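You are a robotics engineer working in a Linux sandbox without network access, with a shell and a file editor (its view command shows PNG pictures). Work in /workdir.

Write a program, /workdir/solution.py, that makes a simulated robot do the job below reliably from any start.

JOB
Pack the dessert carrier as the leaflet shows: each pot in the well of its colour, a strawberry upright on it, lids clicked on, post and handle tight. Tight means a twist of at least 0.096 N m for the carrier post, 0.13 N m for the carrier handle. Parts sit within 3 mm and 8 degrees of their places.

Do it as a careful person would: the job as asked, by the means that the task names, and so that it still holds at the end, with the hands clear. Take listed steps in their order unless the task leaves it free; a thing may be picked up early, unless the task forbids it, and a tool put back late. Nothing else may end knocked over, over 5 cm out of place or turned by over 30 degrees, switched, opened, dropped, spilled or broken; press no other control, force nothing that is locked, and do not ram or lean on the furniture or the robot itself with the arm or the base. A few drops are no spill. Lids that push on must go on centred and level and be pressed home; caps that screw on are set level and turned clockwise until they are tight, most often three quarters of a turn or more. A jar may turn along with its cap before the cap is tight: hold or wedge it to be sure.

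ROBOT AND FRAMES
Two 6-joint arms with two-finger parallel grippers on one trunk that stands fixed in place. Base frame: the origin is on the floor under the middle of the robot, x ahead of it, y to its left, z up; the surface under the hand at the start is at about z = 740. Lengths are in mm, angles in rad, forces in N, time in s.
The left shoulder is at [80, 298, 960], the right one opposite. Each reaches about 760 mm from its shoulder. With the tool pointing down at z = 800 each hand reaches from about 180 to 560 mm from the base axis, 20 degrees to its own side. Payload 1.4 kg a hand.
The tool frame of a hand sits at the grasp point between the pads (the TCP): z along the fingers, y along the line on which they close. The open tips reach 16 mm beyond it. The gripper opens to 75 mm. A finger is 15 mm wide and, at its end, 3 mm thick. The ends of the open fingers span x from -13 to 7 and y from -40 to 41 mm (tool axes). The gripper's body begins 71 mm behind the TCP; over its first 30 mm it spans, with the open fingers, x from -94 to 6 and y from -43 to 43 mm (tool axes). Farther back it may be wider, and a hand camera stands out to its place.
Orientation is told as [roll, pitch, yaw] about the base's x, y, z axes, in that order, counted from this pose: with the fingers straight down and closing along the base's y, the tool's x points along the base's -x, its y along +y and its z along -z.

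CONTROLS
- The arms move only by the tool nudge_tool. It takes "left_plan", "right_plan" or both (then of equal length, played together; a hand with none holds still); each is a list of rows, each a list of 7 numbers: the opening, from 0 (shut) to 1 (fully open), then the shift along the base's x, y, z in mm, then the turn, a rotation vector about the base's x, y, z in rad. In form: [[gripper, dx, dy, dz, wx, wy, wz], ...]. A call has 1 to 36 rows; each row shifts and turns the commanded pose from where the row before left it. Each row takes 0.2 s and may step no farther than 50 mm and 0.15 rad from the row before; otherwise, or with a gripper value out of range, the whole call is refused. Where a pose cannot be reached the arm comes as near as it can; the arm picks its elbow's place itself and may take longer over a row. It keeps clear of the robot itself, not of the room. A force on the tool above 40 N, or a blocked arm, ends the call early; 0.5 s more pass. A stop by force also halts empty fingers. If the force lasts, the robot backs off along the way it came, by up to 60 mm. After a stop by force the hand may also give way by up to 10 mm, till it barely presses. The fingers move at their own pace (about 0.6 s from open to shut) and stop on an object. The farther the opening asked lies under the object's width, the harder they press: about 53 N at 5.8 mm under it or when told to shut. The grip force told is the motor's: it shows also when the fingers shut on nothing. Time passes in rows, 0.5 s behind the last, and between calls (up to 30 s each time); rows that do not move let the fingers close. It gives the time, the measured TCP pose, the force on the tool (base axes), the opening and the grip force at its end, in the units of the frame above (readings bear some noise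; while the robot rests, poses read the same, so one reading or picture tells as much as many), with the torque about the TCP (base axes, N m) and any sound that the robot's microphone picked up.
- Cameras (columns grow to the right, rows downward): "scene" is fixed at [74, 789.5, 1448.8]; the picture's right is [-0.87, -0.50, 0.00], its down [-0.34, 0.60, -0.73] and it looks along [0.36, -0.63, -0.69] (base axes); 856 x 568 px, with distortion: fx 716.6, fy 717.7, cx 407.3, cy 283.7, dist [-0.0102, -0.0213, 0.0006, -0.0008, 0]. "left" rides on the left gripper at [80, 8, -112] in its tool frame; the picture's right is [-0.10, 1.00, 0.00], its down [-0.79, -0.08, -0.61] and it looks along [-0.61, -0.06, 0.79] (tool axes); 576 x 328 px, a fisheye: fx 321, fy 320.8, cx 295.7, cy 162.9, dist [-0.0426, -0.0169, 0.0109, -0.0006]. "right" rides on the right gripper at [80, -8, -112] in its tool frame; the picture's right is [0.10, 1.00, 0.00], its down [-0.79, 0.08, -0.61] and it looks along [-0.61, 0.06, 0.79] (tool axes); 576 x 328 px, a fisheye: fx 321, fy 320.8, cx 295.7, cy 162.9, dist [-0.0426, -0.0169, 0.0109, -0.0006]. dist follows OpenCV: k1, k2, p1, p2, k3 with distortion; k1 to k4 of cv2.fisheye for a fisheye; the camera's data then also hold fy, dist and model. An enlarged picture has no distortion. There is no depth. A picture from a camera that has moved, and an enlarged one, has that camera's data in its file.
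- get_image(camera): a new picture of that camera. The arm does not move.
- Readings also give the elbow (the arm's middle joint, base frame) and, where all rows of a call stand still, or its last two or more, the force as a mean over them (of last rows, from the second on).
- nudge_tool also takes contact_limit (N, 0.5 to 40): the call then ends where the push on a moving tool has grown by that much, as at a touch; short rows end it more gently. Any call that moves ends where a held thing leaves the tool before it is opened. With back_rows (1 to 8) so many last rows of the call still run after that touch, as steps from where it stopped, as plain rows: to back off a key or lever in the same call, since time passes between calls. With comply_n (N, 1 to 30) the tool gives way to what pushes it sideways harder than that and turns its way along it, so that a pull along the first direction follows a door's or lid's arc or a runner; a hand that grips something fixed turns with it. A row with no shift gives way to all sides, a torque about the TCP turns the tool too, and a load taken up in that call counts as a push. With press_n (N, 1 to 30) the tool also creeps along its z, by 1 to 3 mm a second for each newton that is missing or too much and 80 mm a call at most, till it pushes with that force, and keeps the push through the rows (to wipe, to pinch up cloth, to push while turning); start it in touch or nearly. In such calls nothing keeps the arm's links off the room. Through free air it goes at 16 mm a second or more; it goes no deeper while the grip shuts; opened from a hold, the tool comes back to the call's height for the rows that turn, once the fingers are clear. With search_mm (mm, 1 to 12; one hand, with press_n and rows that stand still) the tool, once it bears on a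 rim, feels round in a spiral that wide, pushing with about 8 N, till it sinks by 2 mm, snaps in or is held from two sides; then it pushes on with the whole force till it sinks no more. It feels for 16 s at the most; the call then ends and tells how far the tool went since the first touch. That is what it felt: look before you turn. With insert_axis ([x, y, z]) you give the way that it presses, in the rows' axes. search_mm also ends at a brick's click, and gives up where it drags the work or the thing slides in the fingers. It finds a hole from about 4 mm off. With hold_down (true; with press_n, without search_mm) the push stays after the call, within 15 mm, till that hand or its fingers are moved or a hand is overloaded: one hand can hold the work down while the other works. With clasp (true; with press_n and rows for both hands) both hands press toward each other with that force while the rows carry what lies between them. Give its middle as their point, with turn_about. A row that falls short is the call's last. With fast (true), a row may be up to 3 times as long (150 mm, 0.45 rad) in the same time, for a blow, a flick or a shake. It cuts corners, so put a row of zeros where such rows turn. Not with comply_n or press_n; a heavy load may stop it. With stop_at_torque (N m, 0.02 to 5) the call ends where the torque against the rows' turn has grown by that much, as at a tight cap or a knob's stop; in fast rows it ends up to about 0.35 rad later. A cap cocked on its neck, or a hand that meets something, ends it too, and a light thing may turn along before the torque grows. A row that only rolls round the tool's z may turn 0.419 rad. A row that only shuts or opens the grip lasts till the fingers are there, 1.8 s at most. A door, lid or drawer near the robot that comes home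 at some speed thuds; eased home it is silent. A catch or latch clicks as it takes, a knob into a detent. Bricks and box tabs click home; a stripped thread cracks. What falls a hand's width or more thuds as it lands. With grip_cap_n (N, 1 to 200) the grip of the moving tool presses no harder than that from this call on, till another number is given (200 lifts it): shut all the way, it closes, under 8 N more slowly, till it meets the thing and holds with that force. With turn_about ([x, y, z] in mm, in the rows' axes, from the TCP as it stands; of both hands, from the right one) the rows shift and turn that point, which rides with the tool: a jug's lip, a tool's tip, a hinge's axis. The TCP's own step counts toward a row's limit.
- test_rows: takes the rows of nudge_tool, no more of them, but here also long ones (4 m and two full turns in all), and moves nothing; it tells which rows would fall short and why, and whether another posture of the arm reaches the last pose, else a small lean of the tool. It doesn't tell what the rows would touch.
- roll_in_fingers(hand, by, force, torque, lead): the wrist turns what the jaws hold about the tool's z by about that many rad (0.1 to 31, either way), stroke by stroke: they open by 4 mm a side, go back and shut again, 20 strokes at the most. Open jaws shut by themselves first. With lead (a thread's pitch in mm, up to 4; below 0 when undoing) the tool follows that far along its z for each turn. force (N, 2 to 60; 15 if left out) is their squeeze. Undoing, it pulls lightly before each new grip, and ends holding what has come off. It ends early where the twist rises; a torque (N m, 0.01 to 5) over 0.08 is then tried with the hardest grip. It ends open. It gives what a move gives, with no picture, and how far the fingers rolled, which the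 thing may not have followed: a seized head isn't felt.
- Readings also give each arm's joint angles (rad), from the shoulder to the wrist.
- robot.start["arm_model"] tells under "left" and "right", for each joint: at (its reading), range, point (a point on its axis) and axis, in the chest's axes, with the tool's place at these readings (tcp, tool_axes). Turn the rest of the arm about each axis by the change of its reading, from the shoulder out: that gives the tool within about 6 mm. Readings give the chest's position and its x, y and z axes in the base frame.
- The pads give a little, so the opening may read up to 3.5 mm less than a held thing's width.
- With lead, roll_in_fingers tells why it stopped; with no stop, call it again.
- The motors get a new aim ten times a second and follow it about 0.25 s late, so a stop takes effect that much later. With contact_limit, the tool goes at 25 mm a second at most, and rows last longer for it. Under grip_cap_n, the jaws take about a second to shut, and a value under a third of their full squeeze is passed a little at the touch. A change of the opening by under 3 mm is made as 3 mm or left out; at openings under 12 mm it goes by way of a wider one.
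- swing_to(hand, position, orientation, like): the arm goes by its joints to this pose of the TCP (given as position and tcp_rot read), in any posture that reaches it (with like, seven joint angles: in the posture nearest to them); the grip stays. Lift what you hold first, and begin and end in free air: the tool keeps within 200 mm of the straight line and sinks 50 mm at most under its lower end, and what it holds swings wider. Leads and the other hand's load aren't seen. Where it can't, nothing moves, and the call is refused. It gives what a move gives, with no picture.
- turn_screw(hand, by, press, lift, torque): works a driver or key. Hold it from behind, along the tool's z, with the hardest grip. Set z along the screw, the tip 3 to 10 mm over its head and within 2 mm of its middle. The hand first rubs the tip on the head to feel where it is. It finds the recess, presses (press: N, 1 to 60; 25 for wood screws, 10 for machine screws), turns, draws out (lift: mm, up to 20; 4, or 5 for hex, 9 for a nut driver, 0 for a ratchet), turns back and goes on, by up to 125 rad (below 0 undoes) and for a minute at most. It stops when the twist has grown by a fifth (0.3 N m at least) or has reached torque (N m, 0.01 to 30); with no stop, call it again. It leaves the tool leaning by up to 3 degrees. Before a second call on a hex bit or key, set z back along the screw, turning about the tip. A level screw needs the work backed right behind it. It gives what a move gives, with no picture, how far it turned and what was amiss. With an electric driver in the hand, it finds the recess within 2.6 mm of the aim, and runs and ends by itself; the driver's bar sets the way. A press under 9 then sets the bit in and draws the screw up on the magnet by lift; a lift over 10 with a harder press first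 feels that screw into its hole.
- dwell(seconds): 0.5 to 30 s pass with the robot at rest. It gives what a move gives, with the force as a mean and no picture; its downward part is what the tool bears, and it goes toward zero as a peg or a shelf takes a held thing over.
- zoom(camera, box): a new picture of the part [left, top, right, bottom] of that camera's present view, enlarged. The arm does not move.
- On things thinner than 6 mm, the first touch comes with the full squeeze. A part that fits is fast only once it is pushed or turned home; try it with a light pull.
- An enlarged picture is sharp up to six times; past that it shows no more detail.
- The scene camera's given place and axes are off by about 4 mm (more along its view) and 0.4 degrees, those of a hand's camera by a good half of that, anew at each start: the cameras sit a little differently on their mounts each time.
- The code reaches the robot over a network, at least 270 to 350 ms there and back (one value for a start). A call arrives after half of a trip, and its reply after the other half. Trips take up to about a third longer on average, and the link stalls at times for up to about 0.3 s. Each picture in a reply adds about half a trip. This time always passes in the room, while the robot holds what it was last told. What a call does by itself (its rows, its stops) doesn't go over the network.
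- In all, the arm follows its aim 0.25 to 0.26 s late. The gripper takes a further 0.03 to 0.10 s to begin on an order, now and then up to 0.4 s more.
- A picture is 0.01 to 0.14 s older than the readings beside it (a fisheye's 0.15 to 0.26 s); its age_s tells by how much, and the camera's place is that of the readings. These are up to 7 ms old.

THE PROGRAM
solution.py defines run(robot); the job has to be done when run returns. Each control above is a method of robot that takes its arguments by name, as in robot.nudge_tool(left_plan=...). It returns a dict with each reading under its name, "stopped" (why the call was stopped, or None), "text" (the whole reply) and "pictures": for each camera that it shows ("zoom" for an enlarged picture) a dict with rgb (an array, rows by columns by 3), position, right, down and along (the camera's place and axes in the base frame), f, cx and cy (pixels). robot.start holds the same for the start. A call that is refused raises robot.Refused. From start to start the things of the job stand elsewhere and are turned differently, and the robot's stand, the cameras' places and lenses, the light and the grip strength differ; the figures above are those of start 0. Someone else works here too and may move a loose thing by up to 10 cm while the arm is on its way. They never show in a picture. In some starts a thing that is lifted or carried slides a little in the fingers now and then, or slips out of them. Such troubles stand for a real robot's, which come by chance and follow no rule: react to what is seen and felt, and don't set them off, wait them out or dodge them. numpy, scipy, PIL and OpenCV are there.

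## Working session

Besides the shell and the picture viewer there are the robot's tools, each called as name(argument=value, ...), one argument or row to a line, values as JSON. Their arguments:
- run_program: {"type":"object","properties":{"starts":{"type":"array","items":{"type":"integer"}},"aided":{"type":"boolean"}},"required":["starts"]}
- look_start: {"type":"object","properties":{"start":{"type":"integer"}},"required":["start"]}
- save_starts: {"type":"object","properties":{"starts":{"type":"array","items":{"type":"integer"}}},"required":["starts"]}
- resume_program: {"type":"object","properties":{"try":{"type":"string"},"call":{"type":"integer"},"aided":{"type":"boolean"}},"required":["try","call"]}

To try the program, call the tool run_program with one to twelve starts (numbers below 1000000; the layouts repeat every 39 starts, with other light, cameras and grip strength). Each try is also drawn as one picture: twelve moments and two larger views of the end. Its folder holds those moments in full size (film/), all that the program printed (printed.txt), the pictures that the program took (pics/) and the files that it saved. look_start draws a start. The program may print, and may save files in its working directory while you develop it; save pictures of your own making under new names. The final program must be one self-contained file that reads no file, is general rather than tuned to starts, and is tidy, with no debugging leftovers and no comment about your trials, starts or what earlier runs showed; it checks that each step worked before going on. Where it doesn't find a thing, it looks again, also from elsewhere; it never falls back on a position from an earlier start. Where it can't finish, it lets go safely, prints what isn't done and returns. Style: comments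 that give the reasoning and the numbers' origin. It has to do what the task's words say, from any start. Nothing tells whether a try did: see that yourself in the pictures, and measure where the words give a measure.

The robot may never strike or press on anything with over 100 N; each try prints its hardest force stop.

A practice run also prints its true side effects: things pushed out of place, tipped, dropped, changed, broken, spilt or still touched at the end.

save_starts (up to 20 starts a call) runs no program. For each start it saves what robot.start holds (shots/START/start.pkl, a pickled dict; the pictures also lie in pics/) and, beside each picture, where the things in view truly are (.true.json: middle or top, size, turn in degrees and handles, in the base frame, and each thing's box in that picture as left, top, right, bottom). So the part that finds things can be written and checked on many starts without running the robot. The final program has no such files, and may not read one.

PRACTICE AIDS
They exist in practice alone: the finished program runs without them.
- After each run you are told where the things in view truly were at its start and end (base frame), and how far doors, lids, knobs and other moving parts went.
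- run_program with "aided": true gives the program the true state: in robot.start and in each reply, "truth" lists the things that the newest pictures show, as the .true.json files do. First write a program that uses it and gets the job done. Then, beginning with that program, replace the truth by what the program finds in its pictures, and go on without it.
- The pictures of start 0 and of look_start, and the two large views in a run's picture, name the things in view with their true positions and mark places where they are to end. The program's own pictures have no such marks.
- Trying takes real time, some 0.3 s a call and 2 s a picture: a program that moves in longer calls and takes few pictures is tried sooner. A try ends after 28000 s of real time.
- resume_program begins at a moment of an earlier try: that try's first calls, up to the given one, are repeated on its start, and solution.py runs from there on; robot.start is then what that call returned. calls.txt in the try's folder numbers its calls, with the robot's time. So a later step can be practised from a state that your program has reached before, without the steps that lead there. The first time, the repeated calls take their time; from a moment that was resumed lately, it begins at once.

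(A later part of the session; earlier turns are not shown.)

```bash
cd /workdir && sed -n 330,660p src/f_hands.py
```

```text
        """Fit the base, with all that is surely packed on it, to a view."""
        parts, to_camera, guess = [], inv(view.frame), self.base.frame
        for thing in [self.base] + [thing for thing in self.packed if thing is not unsure and thing.kind is not BERRY]:
            # Whatever stands on the base and overlaps it in the picture is in front of it.
            point = thing.middle() if thing is not self.base else 2 * guess[:3, 3] - view.frame[:3, 3]
            screens = self.screens(view, point, 1.5 * thing.kind.radius, [thing, self.base])
            parts.append((inv(guess) @ thing.frame, thing.kind.bodies, placed(screens, inv(thing.frame)) + thing.kind.own_screens))
        fit = Fit(lambda x: [(view, to_camera @ nudged(guess, x) @ seat, *rest) for seat, *rest in parts],
                  [4, 4, 3, 0.008, 0.008, 0.03])
        fit.frame, fit.good = nudged(guess, fit.x), fit.support > 0.4 and fit.count >= 30
        say("base", round(fit.support, 2), fit.count, fit.x * DEG, np.sqrt(np.diag(fit.cover)) * DEG)  # DEV
        keep("base", view, fit.frame, [(t.kind.name, t.seat) for t in self.packed], view.arm.held and (view.arm.held.kind.name, view.arm.held.hold), fit.seen)  # DEV
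        return fit

    def sight_base(self, view, unsure=None):
        """The base's pose as this very view has it, so that the arm's errors cancel in what is aimed at it."""
        fit = self.fit_base(view, unsure)
        if not fit.good:
            raise Trouble("the carrier base is not where it was")
        self.base.latest = fit.frame
        self.move_base(upright(*fit.frame[:2, 3], yaw=yaw_of(fit.frame)))
        self.note_wells(view, fit.frame)
        return fit.frame

    def resurvey(self):
        """Look the table over anew; the base too may have been moved."""
        views = [view for arm in self.arms for view in self.scan(arm, LOOKOUTS)]
        before, fits = self.base.frame, []
        for view in views:
            for frame in [before] + [frame for _, frame in BASE.spot(view, 0.3)[:1]]:
                self.move_base(aligned(frame, before, BASE.period))
                fits.append(self.fit_base(view))
        best = max(fits, key=lambda fit: fit.good * fit.count * fit.support)
        self.move_base(upright(*best.frame[:2, 3], yaw=yaw_of(best.frame)) if best.good else before)
        for view in views:
            self.observe(view)
        self.take_stock()

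    @staticmethod
    def sight_held(view):
        """Measure how the thing sits in the hand: the pads centre it, but it may slide down or tip between them.

        Gives how far, in mm, its underside has moved from where it was thought to be.
        """
        thing, to_camera, fits = view.arm.held, inv(view.arm.mount), []
        down = -view.arm.tool(view.q)[2, :3] * [1, 0, 1]
        for slide, tip, bodies in itertools.product((0, 4, 8, 13), (0, -0.14, 0.14), thing.kind.looks):
            guess = nudged(pose(), np.r_[slide * down, 0, tip, 0]) @ thing.hold
            fit = Fit(lambda x: [(view, to_camera @ nudged(pose(), x) @ guess, bodies, thing.kind.own_screens)],
                      [2, 0.6, 2, 0.01, 0.04, 0.01])
            fit.frame, fit.score = nudged(pose(), fit.x) @ guess, fit.score - 5 * bool(slide or tip)
            fits.append(fit)
        fit, before = best_fit(fits), thing.hold
        say("held", thing.kind.name, round(fit.support, 2), fit.count, gap(fit.frame, before) * DEG, fits.index(fit) // len(thing.kind.looks))  # DEV
        keep("held " + thing.kind.name, view, fit.frame, fit.seen, before)  # DEV
        if fit.support > 0.4:
            thing.hold = fit.frame
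        return norm(gap(thing.hold, before)[:3])

    # -- taking and putting

    def take(self, arm, thing, shape):
        """Take hold of a thing at the tool pose `shape` in its frame; False if it is not where it was thought."""
        self.use(arm)
        arm.opening, planned = GRIPS[thing.kind].opening, thing.frame
        self.travel(arm, self.hovering(arm, planned @ shape))
        view = arm.look()
        keep("hover " + thing.kind.name, view, thing.frame)  # DEV
        if thing in self.sighted:
            self.observe(view)
            if thing.view is not view:
                fit = self.sight(view, thing, (6, 1.5, 0.005, 0.1))
                say("unspotted", round(fit.support, 2), fit.count)  # DEV
                if not proven(thing.kind, fit):
                    self.forget(thing)
                    return False
                thing.latest = fit.frame
            thing.frame = thing.latest
        else:
            self.sight_base(view, thing)
        say("hover", thing.kind.name, gap(thing.frame, planned) * DEG)  # DEV
        way = arm.solve(np.array([backed(thing.frame @ shape, back) for back in (0, 24, 50)]))
        if (norm(gap(thing.frame, planned)[:2]) > 12 or norm(gap(thing.frame, planned)[3:]) > 0.25
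                or self.clearance(arm, way, self.bulk(arm), self.columns([thing, *self.stacked(thing.frame)])).min() < 0):
            return False
        if not self.reach_for(arm, thing, shape, (3, 0.6 if thing in self.packed and thing.kind is BERRY else 2, 0.005, 0.03)):
            self.move(arm, self.hovering(arm, thing.frame @ shape), 20)
            return False
        if thing in self.sighted:
            self.note_lifted(thing)
            self.forget(thing)
        thing.inspected = False
        return True

    def reach_for(self, arm, thing, shape, spread, screens=()):
        """Close in on a thing, look again from just in front of it, and shut the fingers."""
        self.move(arm, backed(thing.frame @ shape, 24), 20)
        view, grip = arm.look(), GRIPS[thing.kind]
        fit = self.sight(view, thing, spread, screens)
        keep("near " + thing.kind.name, view, fit.frame, fit.seen)  # DEV
        say("near", round(fit.support, 2), fit.count, fit.x * DEG)  # DEV
        eye, rim = view.frame[:3, 3], apply(thing.frame, lathe([(thing.kind.radius, 0)]))
        hidden = eye[0] < SLAB_FRONT and SLAB.covers(eye, rim).any()
        if fit.support > 0.35 and not hidden:
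            thing.frame = fit.frame
        elif not hidden and (eye - thing.middle())[2] > 0.35 * norm(eye - thing.middle()):  # a grazing view proves nothing
            return False
        if grip.opening - grip.width < 18:
            arm.settle(backed(thing.frame @ shape, 18), within=1.5, tilt=0.03, height=4)
        self.move(arm, thing.frame @ shape, 12)
        miss = arm.settle(thing.frame @ shape, within=1.5, tilt=0.03, height=1.2)
        say("miss", miss * DEG) if norm(miss[:3]) > 3 else 0  # DEV
        if norm(miss[:3]) > 0.2 * thing.kind.height:
            return False
        if arm.q[ELBOW] > 0.8:  # a stretched arm would spring back
            arm.rest()
        self.pinch(arm, thing.kind)
        thing.hold = inv(arm.tool()) @ thing.frame
        off = apply(thing.hold, UP * (grip.low + 5))[1]
        say("grip", thing.kind.name, arm.width, arm.squeeze, round(off, 1), miss * DEG)  # DEV
        if not -7 < arm.width - grip.width < 4:
            arm.grip(grip.opening)
            return False
        thing.hold[1, 3] -= off  # the pads have centred it
        arm.held = thing
        return True

    @staticmethod
    def pinch(arm, kind):
        """Shut the fingers on a thing; where they stop depends on where they set out, so a poor squeeze is tried anew."""
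        grip, (least, most) = GRIPS[kind], SQUEEZES.get(kind.upright, (0, np.inf))
        arm.grip(0, grip.force)
        for wider in (9.0, 9.9, 10.8, 9.45):
            say("pinch", arm.width, arm.squeeze) if kind.upright in SQUEEZES else 0  # DEV
            if least <= arm.squeeze <= most or arm.width < grip.width - 7:
                break
            arm.grip(grip.width + wider)
            arm.grip(0, grip.force)

    def move(self, arm, goal, speed):
        if not arm.glide(arm.line(arm.tool(), goal), speed=speed):
            raise Trouble(f"the {arm.name} arm did not get to its goal")

    def lift(self, arm, height=35):
        self.move(arm, raised(arm.tool(), height), 12)
        self.check_hold(arm)

    @staticmethod
    def still_holds(arm):
        if arm.squeeze < 0.6:  # under the lowest cap the fingers don't close any further by themselves
            arm.grip(0, 3)
        return arm.width > GRIPS[arm.held.kind].width - 7

    def check_hold(self, arm):
        if not self.still_holds(arm):
            raise Trouble(f"the {arm.held.kind.name} slipped out")

    @staticmethod
    def put_poses(thing, target, yaws=YAWS):
        return np.array([target @ upright(0, 0, 0, yaw) @ inv(thing.hold) for yaw in yaws])

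    @staticmethod
    def height_over(arm, target):
        return (arm.tool() @ arm.held.hold)[2, 3] - target[2, 3]

    def lower(self, arm, target, entry=0.0, within=2.0):
        """Set the held thing down at a pose; `entry` mm above it, it has to find a hole to within so many mm."""
        thing, place = arm.held, target[:3, 3]
        for tried, offset in enumerate(PECKS):
            if not tried or self.sight_held(arm.look()) > 2:
                self.move(arm, raised(target @ inv(thing.hold), entry + 6), 14)
            point = thing.hold[:3, 3]
            arm.aim(point, place + offset + UP * entry, within)
            if not arm.dip(point, place[2] + max(entry - 6, -0.5), TOUCH):
                raise Trouble(f"the {thing.kind.name} met something on its way down")
            say("dip", offset[:2], gap(arm.tool() @ arm.held.hold, target) * DEG, arm.force)  # DEV
            # Hanging on the rim it reads up to 2.5 mm lower than it is, as the fingers and the links give.
            if not entry or self.height_over(arm, target) < entry - 3.8:
                break
            arm.dip(point, place[2] + entry + 6)
        else:
            raise Trouble(f"the {thing.kind.name} does not go into its place")
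        if entry > 6:
            heights = np.linspace(self.height_over(arm, target), -0.5, int(entry / 6) + 3)[1:]
            path = np.array([arm.sunk(point, place + UP * height) for height in heights])
            if not arm.follow(path, False, arm.push(path[-1], TOUCH, point)):
                raise Trouble(f"the {thing.kind.name} met something on its way down")
            say("lower", gap(arm.tool() @ arm.held.hold, target) * DEG, arm.force)  # DEV
        self.check_hold(arm)

    def let_go(self, arm, back=50):
        thing, arm.held = arm.held, None
        thing.frame = arm.tool() @ thing.hold
        arm.rest()
        arm.grip(33 if thing.kind is BERRY else min(arm.width + 12, OPEN))  # any wider, the fingers would jam in a pot
        self.move(arm, backed(arm.tool(), back), 16)
        return thing

    def free_places(self, radius, avoid=()):
        """Grid points where the table is bare and nothing stands within a radius."""
        free = cv2.distanceTransform(self.table_top().astype(np.uint8), cv2.DIST_L2, 5) * GRID_STEP > radius + 6
        for one in self.columns() + list(avoid):
            free &= beside(GRID, one) > radius + 24
        return GRID[free]

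    def free_place(self, arm, towards, avoid):
        """The best pose on the table for the held thing: easy for this arm to put it in, and for another to take it from."""
        thing = arm.held
        places = self.free_places(thing.kind.radius, avoid)
        own, other = (norm(places - one.root[:2]) for one in (arm, towards))
        costs = (abs(other - 380) + 2 * np.maximum(own - 480, 0) + 0.2 * norm(places - arm.tool()[:2, 3])) / 100
        shapes, best = grasps(GRIPS[thing.kind], GRIPS[thing.kind].yaws[::1 + 2 * (not thing.kind.period)]), (BLOCKED, None)
        uses = LEAN_COSTS[:, None] / 4
        if thing.kind.lying[2, 2] < 0.5 and thing.kind.period:  # it is yet to be stood up
            uses = uses + righting_costs(thing.kind)
        for tried in range(60):
            if not len(places) or best[0] < costs.min() + 1.5 + 0.2 * tried:
                break
            target = upright(*places[costs.argmin()])
            rates = self.rate_put(arm, thing.kind, target, self.put_poses(thing, target), 10)
            for k in np.argsort(rates)[:9 if thing.kind.period else 1]:
                frame = target @ upright(0, 0, 0, YAWS[k])
                if costs.min() + rates[k] < best[0]:
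                    again = (self.rate_pick(towards, thing, frame @ shapes, avoid) + uses).min()
                    best = min(best, (costs.min() + rates[k] + again, frame), key=lambda one: one[0])
            far = norm(places - target[:2, 3]) > 35
            places, costs = places[far], costs[far]
        say("place", thing.kind.name, round(best[0], 1), tried, best[1] is not None and best[1][:2, 3])  # DEV
        if best[1] is None:
            raise Trouble(f"there is no room to put the {thing.kind.name} down")
        return best[1]

    def put_down(self, arm, towards=None, avoid=()):
        """Set the held thing on a free part of the table, within easy reach of an arm."""
        self.use(arm)
        thing, frame = arm.held, self.free_place(arm, towards or arm, avoid)
        self.travel(arm, raised(frame @ inv(thing.hold), 22))
        self.check_hold(arm)
        self.sight_held(arm.look())
        self.lower(arm, frame)
        self.let_go(arm)
        thing.frame, thing.trust, thing.doubt = upright(*thing.frame[:2, 3], yaw=yaw_of(thing.frame)), 2.5, 3
        self.sighted.append(thing)

    def empty_hands(self, but=None):
        """Put down what the hands hold, except a thing of one kind; gives the arm that holds that."""
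        for arm in self.arms:
            if arm.held and arm.held.kind is not but:
                self.put_down(arm)
        return next((arm for arm in self.arms if arm.held), None)

    def choose(self, costs, shapes, thing):
        """The arm and the grasp that cost least; costs go by arm, lean and yaw."""
        k, lean, yaw = np.unravel_index(costs.argmin(), costs.shape)
        say("plan", thing.kind.name, thing.frame[:3, 3], round(costs.min(), 1), k, LEANS[lean], yaw)  # DEV
        if costs.min() >= BLOCKED:
            raise OutOfReach(f"the {thing.kind.name} is out of reach")
        return self.arms[k], shapes[lean, yaw]

    def fetch(self, kind, uses=0.0, chosen=None):
        """Pick up a thing of a kind, or the chosen one; uses[arm, lean, yaw] is the cost of the work that it is wanted for.

        What can't be picked up in a way that does for the work is first put down in a better place.
        """
        self.empty_hands()
        shapes, barred = holds(kind)
        direct = uses + np.array([LEAN_COSTS[:, None] + barred for _ in self.arms])
        staged = direct.min() + 4 + LEAN_COSTS[:, None] / 8 + barred
        for _ in range(12):
            things = [one for one in self.sighted + self.packed if one is chosen] if chosen else self.search(kind)
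            if not things:
                break
            picks = np.array([[self.rate_pick(arm, one, one.frame @ self.over_rim(one, shapes)) for arm in self.arms] for one in things])
            best = (picks + np.minimum(direct, staged)).min((1, 2, 3)).argmin()
            thing, pick = things[best], picks[best]
            if kind is BERRY and not (chosen or thing.inspected):  # from any one side, a tipped berry may pass for upright
                self.recover(thing)
            elif (pick + barred).min() >= BLOCKED and not chosen:
                self.make_room(thing)
            else:
                at_once = (pick + direct).min() <= (pick + staged).min()
                arm, shape = self.choose(pick + (direct if at_once else staged), self.over_rim(thing, shapes), thing)
                if self.take(arm, thing, shape):
                    self.packed = [one for one in self.packed if one is not thing]
                    self.lift(arm)
                    if at_once:
                        return arm
                    self.put_down(arm, self.arms[direct.min((1, 2)).argmin()])
                elif kind in FALLS and thing not in self.sighted + self.packed:
                    self.recover(thing)
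        raise Trouble(f"the {kind.name} could not be picked up")

    def over_rim(self, thing, shapes):
        """The grasps for a thing; round a berry on a pot, the open fingers have to stay above the rim."""
        return raised(shapes, 3.0 * bool(thing.kind.upright is BERRY and self.stacked(thing.frame)))

    def recover(self, thing):
        """See how a thing lies, and if it has fallen, stand it up: in stages, where the hand can't turn it so far at once."""
        kind = thing.kind.upright
        for _ in range(6):
            if not self.inspect(thing) or thing.kind is kind:
                return
            shapes = self.over_rim(thing, holds(thing.kind)[0])
            picks = np.array([self.rate_pick(arm, thing, thing.frame @ shapes) for arm in self.arms])
            if picks.min() >= BLOCKED:
                self.make_room(thing)
                continue
            arm, shape = self.choose(picks + LEAN_COSTS[:, None] / 4 + righting_costs(thing.kind), shapes, thing)
            if self.take(arm, thing, shape):
                self.lift(arm, 50)
                self.sight_held(arm.look())
                cost, thing.kind, thing.hold = righted(thing.kind, thing.hold)
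                say("righted", cost, thing.kind.lying[:3, 2])  # DEV
                self.put_down(arm)
                if cost < 20:
                    thing.kind = kind
                    return
        raise Trouble(f"the fallen {kind.name} could not be stood up")

    def light_things(self):
        return self.loose(PACK, *POTS.values(), BERRY, LID)

    def make_room(self, thing):
        """Set the nearest neighbour of a thing aside; if there is none, the sighting itself is likely false."""
        apart = {one: norm((one.frame - thing.frame)[:2, 3]) for one in self.light_things() if one.kind is not thing.kind}
        other = min(apart, key=apart.get, default=None)
        if other is None or apart[other] > 150:
            self.forget(thing)
        else:
            self.put_down(self.fetch(other.kind, chosen=other), avoid=[column(Body(lathe([(130, 0)], thing.frame[:3, 3])))])
```

```bash
cd /workdir && cat src/g_job.py src/h_run.py
```

```text
# ------------------------------------------------------------------- the job

class Fitting(NamedTuple):
    """How a part goes on, in mm: its seat's height in the base's frame, and heights above that seat."""
    seat: float
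    clear: float   # to pass over what it goes onto
    entry: float   # where it meets the rim of its hole
    within: float  # how exactly it has to be aimed there
    slack: float = 3.0  # how far from its seat it may be seen afterwards


FITTINGS = {POST: Fitting(PLATE_TOP, 12, 12, 0.7), PACK: Fitting(PLATE_TOP, 121, POST_SHOULDER, 1.0),
            **dict.fromkeys(POTS.values(), Fitting(PLATE_TOP, 12.3, 9.4, 1.5)),
            BERRY: Fitting(PLATE_TOP + FLUFF_TOP, 8.5, 0, 0.9, 1.9), LID: Fitting(PLATE_TOP + 51, 31, 9, 0.8),
            DISC: Fitting(106.3, 29, 29, 0.7, 7), HANDLE: Fitting(124.3, 12, 12, 0.7)}
# N m: half as much again as the job asks, since the joints' friction blurs the reading.
TWIST = {POST: 0.17, HANDLE: 0.2}
# rad a row. A stop comes a row late: on the smooth post the pads slip, but the handle has to be turned slowly.
TURN_STEP = {POST: 0.088, HANDLE: 0.035}
LEAST_TURN = 6 * np.pi  # both threads run for four turns: what sticks much sooner is cocked, not tight
BASE_WEIGHT = 7.5  # N
TOWER = Body(rounded_box((78, 78, 124), 30, (0, 0, 0)))  # the room that the packed carrier takes


def strokes(costs):
    """From the costs of the poses at YAWS: the cost and the angle of the best clockwise stroke from each."""
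    worst = np.maximum.accumulate([np.roll(costs, k, axis=-1) for k in range(19)])[1:]
    scores = np.moveaxis(worst, 0, -1) + 0.3 * np.arange(17, -1, -1)
    return scores.min(-1), YAWS[scores.argmin(-1) + 1]


class Packer(Hands):
    """The steps of the leaflet."""

    def sweeping(self, shift):
        """The ground that the base sweeps on a shift."""
        centre, *plan = column(self.base.solids()[0])
        return [(centre + share * shift, *plan) for share in np.linspace(0, 1, 8)]

    def base_site(self):
        """The shift that brings the base within easy reach of both arms, and the things that lie in its way."""
        plate, light = column(self.base.solids()[0]), self.light_things()
        taken = ~self.table_top() & (norm(GRID - plate[0]) < 420) & (beside(GRID, plate) > 14)
        for thing in light:
            taken &= norm(GRID - thing.frame[:2, 3]) > thing.kind.radius + 16
        points = np.vstack([[thing.frame[:2, 3] for thing in light] or np.zeros((0, 2)), GRID[taken]])
        needed = np.r_[[thing.kind.radius + 12 for thing in light], np.full(taken.sum(), 6)]
        needed = np.minimum(needed, beside(points, plate) - 2)  # what is close already may stay so
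        best = np.inf, None
        for shift in sorted(around(240)[::3, ::3].reshape(-1, 2), key=norm):
            reach = np.array([norm(plate[0] + shift - arm.root[:2]) for arm in self.arms])
            # Beyond 470 mm an arm can't give the handle half a turn; each thing moved is some risk.
            cost = ((np.maximum(reach - 450, 0) / 60) ** 2).sum() + 20 * (reach.min() > 470) + 1.5 * shift.any() + norm(shift) / 200
            if cost < best[0]:
                met = np.min([beside(points, one) for one in self.sweeping(shift)], 0) < needed
                if not met[len(light):].any() and cost + 1.5 * met.sum() < best[0]:
                    best = cost + 1.5 * met.sum(), (shift, list(itertools.compress(light, met)))
        say("site", round(best[0], 1), plate[0], best[1][0], [t.kind.name for t in best[1][1]])  # DEV
        return best[1]

    def draw_base_near(self):
        """If the base stands too far off, clear its way and carry it by its stud, just off the table."""
        self.empty_hands()
        shapes = grasps(GRIPS[BASE], YAWS)
        for _ in range(4):
            shift, in_way = self.base_site()
            if not shift.any():
                return
            goal = shifted(self.base.frame, [*shift, 0])
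            for thing in in_way:
                self.put_down(self.fetch(thing.kind, chosen=thing), avoid=self.sweeping(shift))
            costs = np.array([self.rate_pick(arm, self.base, self.base.frame @ shapes)
                              + self.rate(arm, goal @ shapes, OPEN / 2, self.columns([self.base]), lambda t: [backed(t, 60)])
                              for arm in self.arms])
            arm, shape = self.choose(costs + LEAN_COSTS[:, None], shapes, self.base)
            if self.take(arm, self.base, shape):
                self.note_lifted(self.base)
                start, end = arm.tool(), shifted(arm.tool(), [*shift, 0])
                stations = [start, raised(start, 10), raised(end, 10), end]
                path = np.vstack([arm.q, arm.q, *(arm.line(*leg) for leg in itertools.pairwise(stations))])
                path = np.vstack([path, path[-1], path[-1]])
                borne = np.minimum(np.arange(len(path)), np.arange(len(path))[::-1]).clip(0, 3) / 3
                bear = [arm.push(q, -BASE_WEIGHT * share, self.base.hold[:3, 3]) for q, share in zip(path, borne)]
                done = arm.follow(path, False, bear)
                say("carried", done, gap(arm.tool(), end) * DEG, arm.force, arm.width)  # DEV
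                self.let_go(arm, 70)
                self.move_base(upright(*self.base.frame[:2, 3], yaw=yaw_of(self.base.frame)))
                self.sight_base(arm.look())
                if norm(gap(self.base.frame, goal)[:2]) < 15:
                    return
        raise Trouble("the carrier base could not be brought within reach")

    def clear_round_base(self):
        """Set aside, while the hand can still get at them, the things that the packed carrier would hem in."""
        tower = [column(body) for body in placed([TOWER], self.base.frame)]
        for thing in self.loose():
            tools = thing.frame @ grasps(GRIPS[thing.kind], GRIPS[thing.kind].yaws)
            if min(self.rate_pick(arm, thing, tools, tower, self.loose()).min() for arm in self.arms) >= BLOCKED:
                try:
                    self.put_down(self.fetch(thing.kind, chosen=thing), avoid=tower)
                except OutOfReach:  # its neighbours are in the way; they will be gone in its turn
                    pass

    def rate_seat(self, arm, kind, seat, tools):
        """The cost of putting a part on its seat from each of some poses, and of its first turn if it has a thread."""
        costs = self.rate_put(arm, kind, self.base.frame @ seat, tools, FITTINGS[kind].clear)
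        return strokes(costs)[0] if kind in TWIST else costs

    def uses(self, kind, seat):
        tools = self.base.frame @ seat @ grasps(GRIPS[kind], YAWS)
        blind = (kind is PACK) * (LEANS > 0.6)  # from over the post, a camera that leans more looks past the base
        slant = (kind is BERRY) * 4 * LEANS.clip(0)  # no hole guides a berry, and the steeper the view the truer the aim
        return np.array([self.rate_seat(arm, kind, seat, tools).min(1) + BLOCKED * blind + slant for arm in self.arms])

    def best_turn(self, arm, kind, seat, tools):
        """Which of the poses at YAWS is best for putting a part on its seat."""
        # Most of the base is in view when the camera looks inward over the well.
        costs = self.rate_seat(arm, kind, seat, tools) - 0.01 * (tools[:, :3, 0] @ self.base.frame[:3, :3] @ (seat[:3, 3] * [1, 1, 0]))
        say("put", round(costs.min(), 1), costs.argmin())  # DEV
        if costs.min() > BLOCKED - 1:
            raise Trouble(f"the place of the {kind.name} is out of reach")
        return costs.argmin()

    def sight_under(self, view, thing):
        """The base's pose for the work with a part; the disc hides it, so there the sighting before has to do."""
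        return self.base.latest if thing.kind is DISC else self.sight_base(view, thing)

    def present(self, arm, seat):
        """Bring the held part over its seat and measure both; gives the pose to put it in."""
        thing, target = arm.held, self.base.frame @ seat
        tools = self.put_poses(thing, target)
        k = self.best_turn(arm, thing.kind, seat, tools)
        hover = raised(tools[k], FITTINGS[thing.kind].clear + 16)
        self.travel(arm, hover if thing.kind is DISC else self.overlooking(arm, hover, target))
        self.check_hold(arm)
        view = arm.look()
        self.sight_held(view)
        target = self.sight_under(view, thing) @ seat @ upright(0, 0, 0, YAWS[k])
        hover = raised(target @ inv(thing.hold), FITTINGS[thing.kind].clear + 14)
        if norm(gap(hover, arm.tool())[:2]) > 4:
            self.move(arm, hover, 25)
        return target

    def rehearse(self, kind, seat, uses):
        """Sight the base with an empty hand from where the part will be put on; that arm alone is then fit for it."""
        part = self.search(kind)[0]
        picks = [self.rate_pick(arm, part, part.frame @ grasps(GRIPS[kind], YAWS)).min(1).clip(0, 4) for arm in self.arms]
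        k, lean = np.unravel_index((uses + picks + LEAN_COSTS).argmin(), uses.shape)
        arm, tools = self.arms[k], self.base.frame @ seat @ grasps(GRIPS[kind], YAWS)[lean]
        self.use(arm)
        arm.opening = OPEN
        hover = raised(tools[self.best_turn(arm, kind, seat, tools)], FITTINGS[kind].clear + 16)
        self.travel(arm, self.overlooking(arm, hover, self.base.frame))
        self.sight_base(arm.look())
        uses[1 - k] = BLOCKED

    def overlooking(self, arm, tool, target):
        """The pose drawn back toward its camera's side until the camera sees the base under the target."""
        foot, back = np.r_[target[:2, 3], TABLE + PLATE_TOP], tool[:3, 0] * [1, 1, 0]
        for _ in range(10):
            _, down, along = apply(inv(tool @ arm.mount), foot)
            further = shifted(tool, 10 * back / norm(back))
            if down / along > -0.33 or not self.roomy(arm, further, 12):
                break
            tool = further
        return tool

    def release(self, arm, seat):
        """Let go of a part at its seat, and see that it has come to rest there."""
        thing = self.let_go(arm, 60)
        thing.seat = seat @ upright(0, 0, 0, yaw_of(thing.frame) - yaw_of(self.base.frame))
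        thing.frame = self.base.frame @ thing.seat
        self.packed.append(thing)
        if thing.kind in TWIST:
            return
        view = arm.look()
        base = self.sight_under(view, thing)
        thing.frame = base @ thing.seat
        fit = self.sight(view, thing, (3, 0.4 if thing.kind is BERRY else 2, 0.01, 0))  # a berry can't hang on a rim
        if fit.support < 0.55:
            fit = best_fit([fit, self.sight(view, thing, (8, 5, 0.1, 0), reaches=(24, 12, 6, 3, 2))])
        miss = gap(inv(base) @ fit.frame, thing.seat)
        say("CHECK", thing.kind.name, round(fit.support, 2), fit.count, miss * DEG)  # DEV
        keep("check " + thing.kind.name, view, fit.frame, fit.seen)  # DEV
        if fit.support < 0.35:
            self.packed.remove(thing)
            if thing.kind in FALLS:
                self.recover(thing)
                if thing in self.sighted and norm((thing.frame - base @ seat)[:2, 3]) < 30:  # it is there, but askew
                    self.forget(thing)
                    thing.seat = inv(self.base.frame) @ thing.frame
                    self.packed.append(thing)
            raise Trouble(f"the {thing.kind.name} has not stayed in its place")
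        if norm(miss[:2]) > FITTINGS[thing.kind].slack or miss[2] > 4.5 or norm(miss[3:5]) > 0.1:
            thing.seat = nudged(thing.seat, miss)
            self.move_base(self.base.frame)
            raise Trouble(f"the {thing.kind.name} is not well in its place")

    def put_in(self, kind, at=(0, 0)):
        """Put a part on its seat: the one in hand or askew there from a try before, or else one from the table."""
        fitting = FITTINGS[kind]
        seat = pose((*at[:2], fitting.seat))
        arm = self.empty_hands(but=kind)
        if arm is None:
            askew = next((one for one in self.packed if one.kind is kind and norm((one.seat - seat)[:2, 3]) < 30), None)
            uses = self.uses(kind, seat)
            if kind is DISC and not askew:
                self.rehearse(kind, seat, uses)
            arm = self.fetch(kind, uses[..., None], askew)
        target = self.present(arm, seat)
        arm.snapped = False
        self.lower(arm, target, fitting.entry, fitting.within)
        if kind is BERRY:
            self.centre(arm, seat)
        elif kind is LID:
            self.click(arm, target)
        elif kind in TWIST:
            self.start_thread(arm, target)
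        elif self.height_over(arm, target) > 3:
            raise Trouble(f"the {kind.name} does not go all the way down")
        self.release(arm, seat)

    def centre(self, arm, seat):
        """No hole guides a berry. But while it rests on the fluff its height is sure, so a picture tells how far off it is."""
        thing = arm.held
        for _ in range(4):
            view, now = arm.look(), arm.tool() @ thing.hold
            place = (self.sight_base(view, thing) @ seat)[:3, 3]
            fit = locate(view, BERRY, pose((*now[:2, 3], place[2]), now[:3, :3]), (2.5, 0.3, 0.02, 0), (10, 6, 3, 2))
            say("centre", round(fit.support, 2), fit.count, fit.frame[:3, 3] - place, now[:3, 3] - place)  # DEV
            keep("centre", view, fit.frame, fit.seen)  # DEV
            if fit.support < 0.45 or norm((fit.frame[:3, 3] - place)[:2]) < 1.1:
                return
            thing.hold = inv(arm.tool()) @ fit.frame
            point = thing.hold[:3, 3]
            arm.dip(point, place[2] + 5)
            arm.aim(point, place, 0.6)
            arm.dip(point, place[2] + 0.7, TOUCH)  # the new hold already counts in the arm's give

    def click(self, arm, target):
        """Press a lid home, which takes about 12 N. On its pot it no longer bends, so it can be gripped firmly."""
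        point = arm.held.hold[:3, 3]
        arm.grip(0, 25)
        for force in (6, 9, 12, 15, 18, 22):
            if not arm.snapped and self.height_over(arm, target) > -6:
                q = arm.dipped(point, apply(arm.tool(), point)[2] - 1)
                arm.follow([q, q], False, arm.push(q, force, point))
                say("press", force, gap(arm.tool() @ arm.held.hold, target) * DEG, arm.force, arm.width, arm.snapped)  # DEV
        if not arm.snapped:
            raise Trouble("the lid does not click on")

    def turn(self, arm, target, push):
        """Turn the held part clockwise as far as the arm goes; gives the angle at which it came tight, if it did."""
        thing = arm.held
        now = arm.tool() @ thing.hold
        target = pose((*target[:2, 3], now[2, 3] - 0.3), target[:3, :3]) @ upright(0, 0, 0, yaw_of(now) - yaw_of(target))
        angle = strokes(self.rate(arm, self.put_poses(thing, target), GRIPS[thing.kind].width + 9, self.columns([thing]),
                                  lambda t: [backed(t, 25), backed(t, 60)]))[1][0]
        path = arm.solve(self.put_poses(thing, target, -np.linspace(0, angle, int(angle / TURN_STEP[thing.kind]) + 2)[1:]))
        done = arm.follow(path, False, [arm.push(q, push, thing.hold[:3, 3]) for q in path], stop_at_torque=TWIST[thing.kind])
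        say("turn", round(np.degrees(angle)), done, gap(arm.tool() @ thing.hold, target) * DEG, arm.force, arm.torque, arm.width, arm.reply[arm.name + "_torque"], (arm.command - arm.q) * 1e3)  # DEV
        turned = abs(gap(arm.tool() @ thing.hold, target)[5])
        thing.turned += turned
        return np.inf if done else turned

    def start_thread(self, arm, target):
        arm.held.turned = 0.0
        self.turn(arm, target, 4)
        before = self.height_over(arm, target)
        point = arm.held.hold[:3, 3]
        arm.follow([arm.dipped(point, target[2, 3] + before + 7)] * 2, False)
        say("pull", round(before, 1), round(self.height_over(arm, target), 1), arm.force)  # DEV
        if self.height_over(arm, target) > before + 4.5:
            raise Trouble(f"the {arm.held.kind.name} has not caught its thread")

    def tighten(self, kind):
        """Turn a part on, stroke by stroke, until it has come tight and a fresh stroke finds it so at once."""
        self.empty_hands()
        thing = next(one for one in self.packed if one.kind is kind)
        shapes, angles = grasps(GRIPS[kind], YAWS), [np.inf]
        for _ in range(24):
            costs = np.array([strokes(self.rate_pick(arm, thing, thing.frame @ shapes))[0] for arm in self.arms])
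            arm, shape = self.choose(costs + LEAN_COSTS[:, None] + BLOCKED * ~np.isin(YAWS, GRIPS[kind].yaws), shapes, thing)
            if self.take(arm, thing, shape):
                angles.append(self.turn(arm, thing.frame, 3))
                self.let_go(arm, 40)
                thing.seat = pose(thing.seat[:3, 3]) @ upright(0, 0, 0, yaw_of(thing.frame) - yaw_of(self.base.frame))
                self.move_base(self.base.frame)
                if angles[-2] < np.inf and angles[-1] < 0.45 and thing.turned > LEAST_TURN:
                    return
        raise Trouble(f"the {kind.name} does not come tight")

    def stand_handle(self):
        """The handle lies on its side. One hand holds it up by its bar's end, and the other takes it from the top."""
        giver = self.fetch(LAID_HANDLE, BLOCKED * np.r_[0, 0, np.ones(len(SPARE_HOLDS))])
        taker = self.arms[giver is self.arms[0]]
        self.sight_held(giver.look())
        hold = giver.held.hold @ HANDLE_LYING
        # The taker's fingers widen away from its camera, so the camera goes to the giver's end of the bar.
        shape = grasp(GRIPS[HANDLE], np.pi * (inv(hold)[0, 3] > 0), 0.0)
        meeting = self.meeting({giver: inv(hold), taker: shape})
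        self.travel(giver, meeting @ inv(hold))
        self.check_hold(giver)
        handle = Thing(HANDLE, giver.tool() @ hold, 0)
        taker.opening = GRIPS[HANDLE].opening
        self.travel(taker, backed(handle.frame @ shape, 140))
        self.move(taker, backed(handle.frame @ shape, LOOK_BACK), 25)
        fingers = placed(hand_screens(giver.width), giver.tool())
        view = taker.look()
        fit = locate(view, HANDLE, handle.frame, (4, 4, 0.02, 0.02), (14, 8, 4, 2), fingers)
        say("offer", round(fit.support, 2), fit.count, fit.x * DEG)  # DEV
        keep("offer", view, fit.frame, fit.seen)  # DEV
        handle.frame = fit.frame
        if not self.reach_for(taker, handle, shape, (2, 2, 0.01, 0.02), fingers):
            raise Trouble("the handle could not be passed from hand to hand")
        self.kinds = KINDS + [HANDLE]
        self.let_go(giver, 110)
        self.park(giver)
        uses = self.uses(HANDLE, pose(UP * FITTINGS[HANDLE].seat))
        say("uses", uses)  # DEV
        if uses[self.arms.index(taker), LEANS == 0] > uses.min() + 2:
            self.put_down(taker, self.arms[uses.min(1).argmin()])

    def put_handle_on(self):
        if self.wanted(HANDLE) and self.search(HANDLE, LAID_HANDLE)[0].kind is LAID_HANDLE:
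            self.stand_handle()
        self.put_in(HANDLE)

    def meeting(self, shapes):
        """A pose in the air that both arms can hold, each from its own side."""
        axes = np.array([rot(yaw * UP) @ rot([roll, 0, 0]) @ rot([0, pitch, 0]) for yaw in YAWS[::2]
                         for roll in np.arange(-1.2, 1.3, 0.3) for pitch in (-0.5, -0.25, 0, 0.25, 0.5)])
        frames = np.array([pose((x, y, z), one) for x in (300, 360, 420) for y in (-80, 0, 80) for z in (950, 1000) for one in axes])
        room, apart = np.inf, 0
        for arm, shape in shapes.items():
            for back in (0, 140):
                room = np.minimum(room, arm.room(arm.solve(backed(frames @ shape, back))))
            apart = apart - arm.side * (frames @ shape @ pose(-TCP_FROM_WRIST))[:, 1, 3]
        score = 2.5 * np.minimum(room, 0.3) + np.minimum(apart - 200, 0) / 300 + 0.1 * frames[:, 2, 2]
        for k in np.argsort(-score)[:200]:
            if room[k] > 0 and all(self.roomy(arm, frames[k] @ shape, 29) for arm, shape in shapes.items()):
                say("meeting", frames[k], room[k], apart[k])  # DEV
                return frames[k]
        raise Trouble("the hands can't meet")

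    def steps(self):
        """The leaflet's steps in their order, each with what it is to bring about."""
        def in_well(kind, colour):
            return lambda: self.put_in(kind, self.well(colour))

        return [("find the parts", self.survey),
                ("account for all of them", self.take_stock),
                ("bring the base within reach", self.draw_base_near),
                ("clear the ground round the base", self.clear_round_base),
                ("put the post on", lambda: self.put_in(POST)),
                ("tighten the post", lambda: self.tighten(POST)),
                ("put the cool pack over the post", lambda: self.put_in(PACK)),
                *((f"put the {colour} pot in its well", in_well(POTS[colour], colour)) for colour in FLAVOURS),
                *((f"put a strawberry on the {colour} pot", in_well(BERRY, colour)) for colour in FLAVOURS),
                *((f"click a lid onto the {colour} pot", in_well(LID, colour)) for colour in FLAVOURS),
                ("put the keeper disc on", lambda: self.put_in(DISC)),
                ("put the handle on", self.put_handle_on),
                ("tighten the handle", lambda: self.tighten(HANDLE)),
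                ("draw the hands back", lambda: self.park(*self.arms))]

    def withdraw(self, keep_hold):
        """Get the hands clear after a step has failed; a part in hand is kept, or set down on the table."""
        for arm in self.arms:
            if arm.held and not self.still_holds(arm):
                arm.held = None
            if arm.held and arm.held in (self.base, *self.packed):
                self.let_go(arm)
            if arm.tool()[2, 3] < 950:
                self.move(arm, arm.above(arm.tool(), 960), 14)
        for arm in self.arms:
            if arm.held and (not keep_hold or arm.held.kind in (DISC, LAID_HANDLE)):  # the disc would hide the base
                self.put_down(arm)

    def attempt(self, step):
        """Do a step; gives the last trouble if it fails.

        A part in hand gets a second try at once; all other tries begin with a fresh look at everything.
        """
        trouble = None
        for tried in range(TRIES):
            try:
                if tried:
                    self.withdraw(keep_hold=tried % 2)
                if tried > any(arm.held for arm in self.arms) and self.base:
                    self.resurvey()
                step()
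                return None
            except (Trouble, self.robot.Refused) as error:
                trouble = error
                say("TROUBLE", error)  # DEV
                print("T", len(LOG.L), error)  # DEV
        return trouble


TRIES = 5


def run(robot):
    packer = Packer(robot)
    steps = packer.steps()
    steps = dev_steps(packer, steps)  # DEV
    for index, (_, step) in enumerate(steps):
        trouble = packer.attempt(step)
        checkpoint(packer, _)  # DEV
        if trouble:
            try:
                packer.withdraw(keep_hold=False)
                packer.park(*packer.arms)
            except (Trouble, robot.Refused) as error:
                print(f"The hands could not be drawn back: {error}.")
            print(f"Stopped because {trouble}. Not done: {'; '.join(name for name, _ in steps[index:])}.")
            return
    print("The carrier is packed.")
```

```bash
cd /workdir && cat src/d_things.py
```

```text
# -------------------------------------------------------------------- things

GRID_STEP = 4.0
GRID = np.stack(np.meshgrid(np.arange(100, 920, GRID_STEP), np.arange(-800, 800, GRID_STEP), indexing="ij"), -1)


@functools.lru_cache(20)
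def grid_pixels(view, camera, height):
    eye = np.frombuffer(camera).reshape(4, 4)[:3, 3]
    uv = view.project(np.dstack([GRID, np.full(GRID.shape[:2], TABLE + height)])).astype(np.float32)
    near = norm(GRID - eye[:2]) < 1.9 * (eye[2] - TABLE - height)  # not at a grazing angle
    return uv, (view.visible(uv) & near).astype(np.float32)


def ground(view, names, height):
    """The share of some colours over the grid, taken to lie at a height above the table, and where it is in view."""
    uv, seen = grid_pixels(view, view.frame.tobytes(), height)
    return view.share(names, uv) * seen, seen


def largest_patch(mask):
    _, labels, stats, _ = cv2.connectedComponentsWithStats(mask.astype(np.uint8))
    return mask & (labels == 1 + np.argmax(np.r_[stats[1:, cv2.CC_STAT_AREA], 0]))


def average(image, kernel):
    return cv2.filter2D(image, -1, kernel, borderType=cv2.BORDER_CONSTANT)


def around(reach):
    steps = np.arange(-int(reach / GRID_STEP), int(reach / GRID_STEP) + 1) * GRID_STEP
    return np.stack(np.meshgrid(steps, steps, indexing="ij"), -1)


def ring(inner, outer):
    return lambda at: (norm(at) >= inner) & (norm(at) <= outer)


def patch(half_x, half_y, x=0, y=0):
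    return lambda at: (abs(at - (x, y)) <= (half_x, half_y)).all(-1)


def border(half_x, half_y, width):
    return lambda at: patch(half_x + width, half_y + width)(at) & ~patch(half_x, half_y)(at)


class Kind:
    """A kind of thing. Its frame is in the middle of its underside, z up as it stands when packed.

    bodies give its outline and solids what it hides. marks are (height, region, colours, weight):
    the weighted shares of colours in regions of level planes add up to about 1 where it stands.
    A lopsided thing has several looks, as it may face any way.
    """

    def __init__(self, name, number, radius, height, bodies, marks, solids=None, period=None, rests=np.eye(4), stacked=False):
        self.name, self.number, self.radius, self.height = name, number, radius, height
        self.bodies, self.marks, self.period, self.rests, self.kernels = bodies, marks, period, rests, None
        self.solids = solids or [Body(lathe([(radius, 0), (radius, height)]))]
        self.own_screens, self.looks = bodies if stacked else [], [bodies]
        self.upright, self.lying = self, np.eye(4)  # for a fallen thing: its kind proper, and that one's frame in this one's

    def spot(self, view, least=0.5):
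        """The places in a view that match the marks, best first."""
        cells = np.argwhere(ground(view, self.marks[0][2], self.marks[0][0])[0] > 0.5)
        if len(cells) < 5:
            return []
        area = around(1.45 * self.radius + 28)
        crop = tuple(slice(max(low - len(area), 0), high + len(area)) for low, high in zip(cells.min(0), cells.max(0)))
        maps = [[one[crop] for one in ground(view, names, height)] for height, _, names, _ in self.marks]
        yaws = np.linspace(0, self.period, int(self.period * self.radius / 12), endpoint=False) if self.period else [0.0]
        if self.kernels is None:
            self.kernels = np.array([[region(area @ rot(yaw * UP)[:2, :2]) for _, region, _, _ in self.marks]
                                     for yaw in yaws], np.float32)
            self.kernels /= self.kernels.sum((2, 3), keepdims=True)
        # A first, rough score over all yaws at once picks the places worth a closer look.
        rough, grid, found = self.score(maps, self.kernels.mean(0)), GRID[crop], []
        for _ in range(self.number + 1):
            cell = np.array(np.unravel_index(rough.argmax(), rough.shape))
            if rough[tuple(cell)] < (0.1 if self.period else least):
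                break
            rough[norm(grid - grid[tuple(cell)]) < max(1.5 * self.radius, 30)] = 0
            slack = int(self.radius / 3 / GRID_STEP) if self.period else 0
            window, near = (tuple(slice(max(c - reach, 0), c + reach + 1) for c in cell)
                            for reach in (len(area) // 2 + slack, slack))
            scores, part = np.zeros((len(yaws), *rough.shape), np.float32), [(a[window], b[window]) for a, b in maps]
            for score, kernels in zip(scores, self.kernels):
                score[window] = self.score(part, kernels)
            scores = scores[(slice(None), *near)]
            k, row, column = np.unravel_index(scores.argmax(), scores.shape)
            if scores.max() > least:
                found.append((float(scores.max()), upright(*grid[near][row, column], yaw=yaws[k]) @ self.rests))
        return sorted(found, key=lambda one: -one[0])

    def score(self, maps, kernels):
        return sum(mark[3] * average(share, kernel) / np.maximum(average(seen, kernel), 0.6)
                   for (share, seen), mark, kernel in zip(maps, self.marks, kernels))


# Sizes in mm, measured in close pictures.
PLATE_HALF, PLATE_TOP, RING_TOP, STUD_TOP = 95.0, 16.0, 28.3, 28.0
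WELLS = np.array([(47.35, 47.35, PLATE_TOP), (-47.35, 47.35, PLATE_TOP), (-47.35, -47.35, PLATE_TOP), (47.35, -47.35, PLATE_TOP)])
FLUFF_TOP, POST_SHOULDER, BOARD_TOP, MAT_TOP, PEG_OFFSET = 51.5, 93.0, 8.0, 6.0, 75.0
STEM, BAR_MIDDLE = 26.5, 35.2

RING_COLOURS = FLAVOURS + ("floor",)
WOOD, METAL, GLOOM = ("wood", "yellow"), ("white", "grey", "black", "brown"), ("black", "grey")
RINGS = [Body(lathe([(32.95, 0), (32.95, 11.7), (32.35, 12.3)], well), RING_COLOURS, ("white",), 48) for well in WELLS]
HOLES = [Hole(lathe([(27.8, 0), (27.8, 9.4), (30.8, 12.3)], well), ("white",), RING_COLOURS, 36) for well in WELLS]
PLATE = Body(rounded_box((PLATE_HALF, PLATE_HALF, 8), 3.4, (0, 0, 8)), ("white",), ("table",), 80)


def on_rings(at):
    return abs(norm(abs(at) - WELLS[0, :2]) - 30) < 5


BASE = Kind("base", 1, 95, RING_TOP, [PLATE] + RINGS + HOLES,
            [(20, on_rings, RING_COLOURS, 0.7), (20, lambda at: patch(92, 92)(at) & ~on_rings(at), ("white",), 0.6),
             (20, lambda at: patch(92, 92)(at) & ~on_rings(at), RING_COLOURS + ("table", "wood"), -0.6),
             (20, border(100, 100, 10), ("white",), -0.3)], [PLATE] + RINGS, np.pi / 2)
POTS = {colour: Kind(colour + " pot", 1, 27, 60, [Body(lathe([(24.9, FLUFF_TOP)]), (colour,), faint=True)],
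                     [(50, ring(0, 23), (colour,), 0.85), (28, ring(0, 20), (colour,), 0.3),
                      (50, ring(29, 40), (colour,), -0.5), (0, ring(50, 55), (colour,), -0.7)])
        for colour in FLAVOURS}
PACK = Kind("cool pack", 1, 27, 68,
            [Body(lathe([(24, 0), (27.1, 3), (27.1, 65.2), (24, 68.3)]), ("blue",), count=70),
             Hole(lathe([(9.7, 68.3)]), None, ("blue",), 24, faint=True)],
            [(66, ring(12, 25), ("blue",), 0.6), (4, ring(0, 24), ("blue",), 0.5), (66, ring(30, 40), ("blue",), -0.4)])
# A strawberry's sections (radius, height, shift): its tip leans to one side, and each section is a rounded triangle.
SECTIONS = np.array([(8.3, 0, -0.7), (11.0, 3.3, -0.5), (13.1, 7.3, -0.3), (13.3, 12.3, 0.2), (12.1, 17.3, 1.0),
                     (10.3, 21.8, 2.0), (8.1, 25.3, 2.9), (5.8, 27.8, 3.8), (2.4, 29.5, 4.6)])
BULGE = 1 + 0.067 * np.sin(2 * RING) - 0.034 * np.cos(3 * RING) + 0.019 * np.sin(3 * RING)
BERRY_FLESH = np.vstack([lathe([(r, 0)]) * BULGE[:, None] + (x, 0, z) for r, z, x in SECTIONS])[::2]
BERRY = Kind("strawberry", 4, 14, 30, [Body(lathe(SECTIONS[:, :2]), ("red",), count=40)],
             [(14, ring(0, 11), ("red",), 1.0), (14, ring(22, 32), ("red", "pink", "white"), -1.0)])
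BERRY.looks = [[Body(BERRY_FLESH @ rot(yaw * UP), ("red",), count=40)] for yaw in RING[::4]]
LID = Kind("lid", 4, 30.5, 38,
           [Body(lathe([(30.6, 0), (30.6, 10.3), (29.9, 11.3)]), ("white", "grey"), faint=True),
            Hole(lathe([(23.9, 9.8), (23.9, 11.3)]), None, ("white",), 36)],
           [(11, ring(24, 30), ("white",), 1.2), (11, ring(0, 18), ("white",), -0.6), (11, ring(35, 42), ("white",), -0.6)],
           [Body(lathe([(30.5, 0), (30.5, 11)])), Body(lathe([(25, 11), (24, 30), (12, 38)]))])
DISC = Kind("keeper disc", 1, 82, 18,
            [Body(lathe([(82.4, 0), (82.4, 3.5)]), WOOD, count=90), Body(lathe([(16, 17.5)]), WOOD, count=30, faint=True),
             Hole(lathe([(4.3, 17.5)]), None, WOOD, 12, faint=True)],
            [(4, ring(50, 80), WOOD, 1.0), (4, ring(86, 104), WOOD, -1.5)],
            [Body(lathe([(82, 0), (82, 4)])), Body(lathe([(16, 4), (16, 18)]))])
POST = Kind("post", 1, 9, 121,
            [Body(lathe([(3.7, 100), (3.7, 120), (3, 121)]), METAL, count=30, faint=True),
             Body(lathe([(7.6, 0), (9, 1.5), (9, 91.5), (7.6, POST_SHOULDER)]), count=60)],
            [(8, ring(10, 22), ("green",), 0.55), (124, ring(0, 4), METAL, 0.25), (113, ring(0, 4), METAL, 0.25),
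             (101, ring(0, 8), METAL, 0.35), (116, ring(17, 22), METAL, -0.5)],
            [Body(lathe([(9, 0), (9, POST_SHOULDER)])), Body(lathe([(4, POST_SHOULDER), (4, 121)]))],
            rests=pose((0, 0, BOARD_TOP)), stacked=True)
HANDLE_BODIES = [Body(rounded_box((36.3, 10.1, 8.8), 6, (0, 0, BAR_MIDDLE)), GLOOM),
                 Body(lathe([(10.9, 0), (10.9, STEM)]), GLOOM, count=36)]
HANDLE = Kind("handle", 1, 36, 44, HANDLE_BODIES,
              [(40, patch(33, 7), GLOOM, 1.0), (40, border(42, 26, 10), GLOOM, -0.7)], HANDLE_BODIES, np.pi, stacked=True)
# A lying handle's frame is under the middle of its bar; its thicker stem tips it by 3 degrees.
HANDLE_LYING = pose((0, -35, 11), rot([-np.radians(93), 0, 0]))
LAID_BODIES = [Body(apply(HANDLE_LYING, body.points), GLOOM, count=body.count) for body in HANDLE_BODIES]
LAID_HANDLE = Kind("handle", 1, 36, 22, LAID_BODIES,
                   [(11, patch(33, 7, 0, 10), GLOOM, 0.7), (11, patch(8, 10, 0, -12), GLOOM, 0.4),
                    (11, border(44, 30, 10), GLOOM, -0.9),
                    (11, lambda at: patch(9, 9, 28, -18)(at) | patch(9, 9, -28, -18)(at), GLOOM, -0.3)],
                   LAID_BODIES, 2 * np.pi, pose((0, 11, 0)), stacked=True)
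KINDS = [POST, PACK, *POTS.values(), BERRY, LID, DISC, LAID_HANDLE]

# What makes a sighting: the least score of the marks, and share and number of outline points found.
PROOF = {**dict.fromkeys(KINDS, (0.6, 0.45, 14)), **dict.fromkeys(POTS.values(), (0.72, 0.6, 20)),
         POST: (0.9, 0.52, 24), HANDLE: (0.6, 0.6, 30), LAID_HANDLE: (0.6, 0.65, 30)}


class Fall(NamedTuple):
    """What there is to know of a kind of thing that has fallen over, in mm and degrees."""
    colour: str
    bodies: list
    middle: float  # of its coloured part, along its axis; it is gripped there
    width: float
    patch: float   # the radius of that part
    rests: list    # the tilts, and turns about its axis, at which it comes to rest; first one on its side
    rights: int    # let go at up to this tilt, it surely falls back upright


FALLS = {**{kind: Fall(colour, [Body(lathe([(24.9, 2), (24.9, FLUFF_TOP)]), tuple({colour, "brown"}))], 27, 54, 28,
                       [(90, 0), (50, 0), (0, 0), (180, 0)], 10)
            for colour, kind in POTS.items()},
         PACK: Fall("blue", PACK.bodies[:1], 34, 54, 32, [(90, 0), (50, 0), (0, 0)], 5),
         BERRY: Fall("red", [Body(BERRY_FLESH, ("red", "pink", "brown"), count=40)], 12, 27, 14,
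                     [(100, 100), (120, -110), (115, -135), (115, 135), (91, 20), (40, 0), (0, 0)], 25),
         LID: Fall("white", [LID.bodies[0], Hole(lathe([(27.6, 0), (23.9, 9.8), (23.9, 11.3)]), None, ("white",), 36)],
                   5.6, 61, 32, [(109, 0), (0, 0), (180, 0)], 40),
         POST: Fall("white", [POST.bodies[0], Body(POST.bodies[1].points, METAL, faint=True)], 47, 18, 46,
                    [(90, 0), (0, 0)], 0)}


def placed(bodies, frame):
    return [type(body)(apply(frame, body.points), body.inside, body.outside, body.count, body.faint) for body in bodies]


def best_fit(fits):
    return max(fits, key=lambda fit: fit.score)


def locate(view, kind, frame, spread, reaches=(8, 4, 2.5, 2), screens=()):
    """Fit a thing's outline to a view, from a guess of its pose; screens are bodies, in the room, that may hide it.

    spread tells how far off the guess may be: sideways and in height (mm), in tilt and in yaw (rad).
    """
    screens, to_camera = placed(screens, inv(frame)) + kind.own_screens, inv(view.frame)
    sideways, height, tilt, yaw = spread
    fit = best_fit(Fit(lambda x: [(view, to_camera @ nudged(frame, x), bodies, screens)],
                       [sideways, sideways, height, tilt, tilt, yaw if kind.period else 1e-6], reaches)
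                   for bodies in (kind.looks if norm(gap(frame, view.frame)[:3]) < 250 else [kind.bodies]))
    fit.frame = nudged(frame, fit.x)
    return fit


def proven(kind, fit):
    return fit.support > PROOF[kind][1] and fit.count >= PROOF[kind][2]
```

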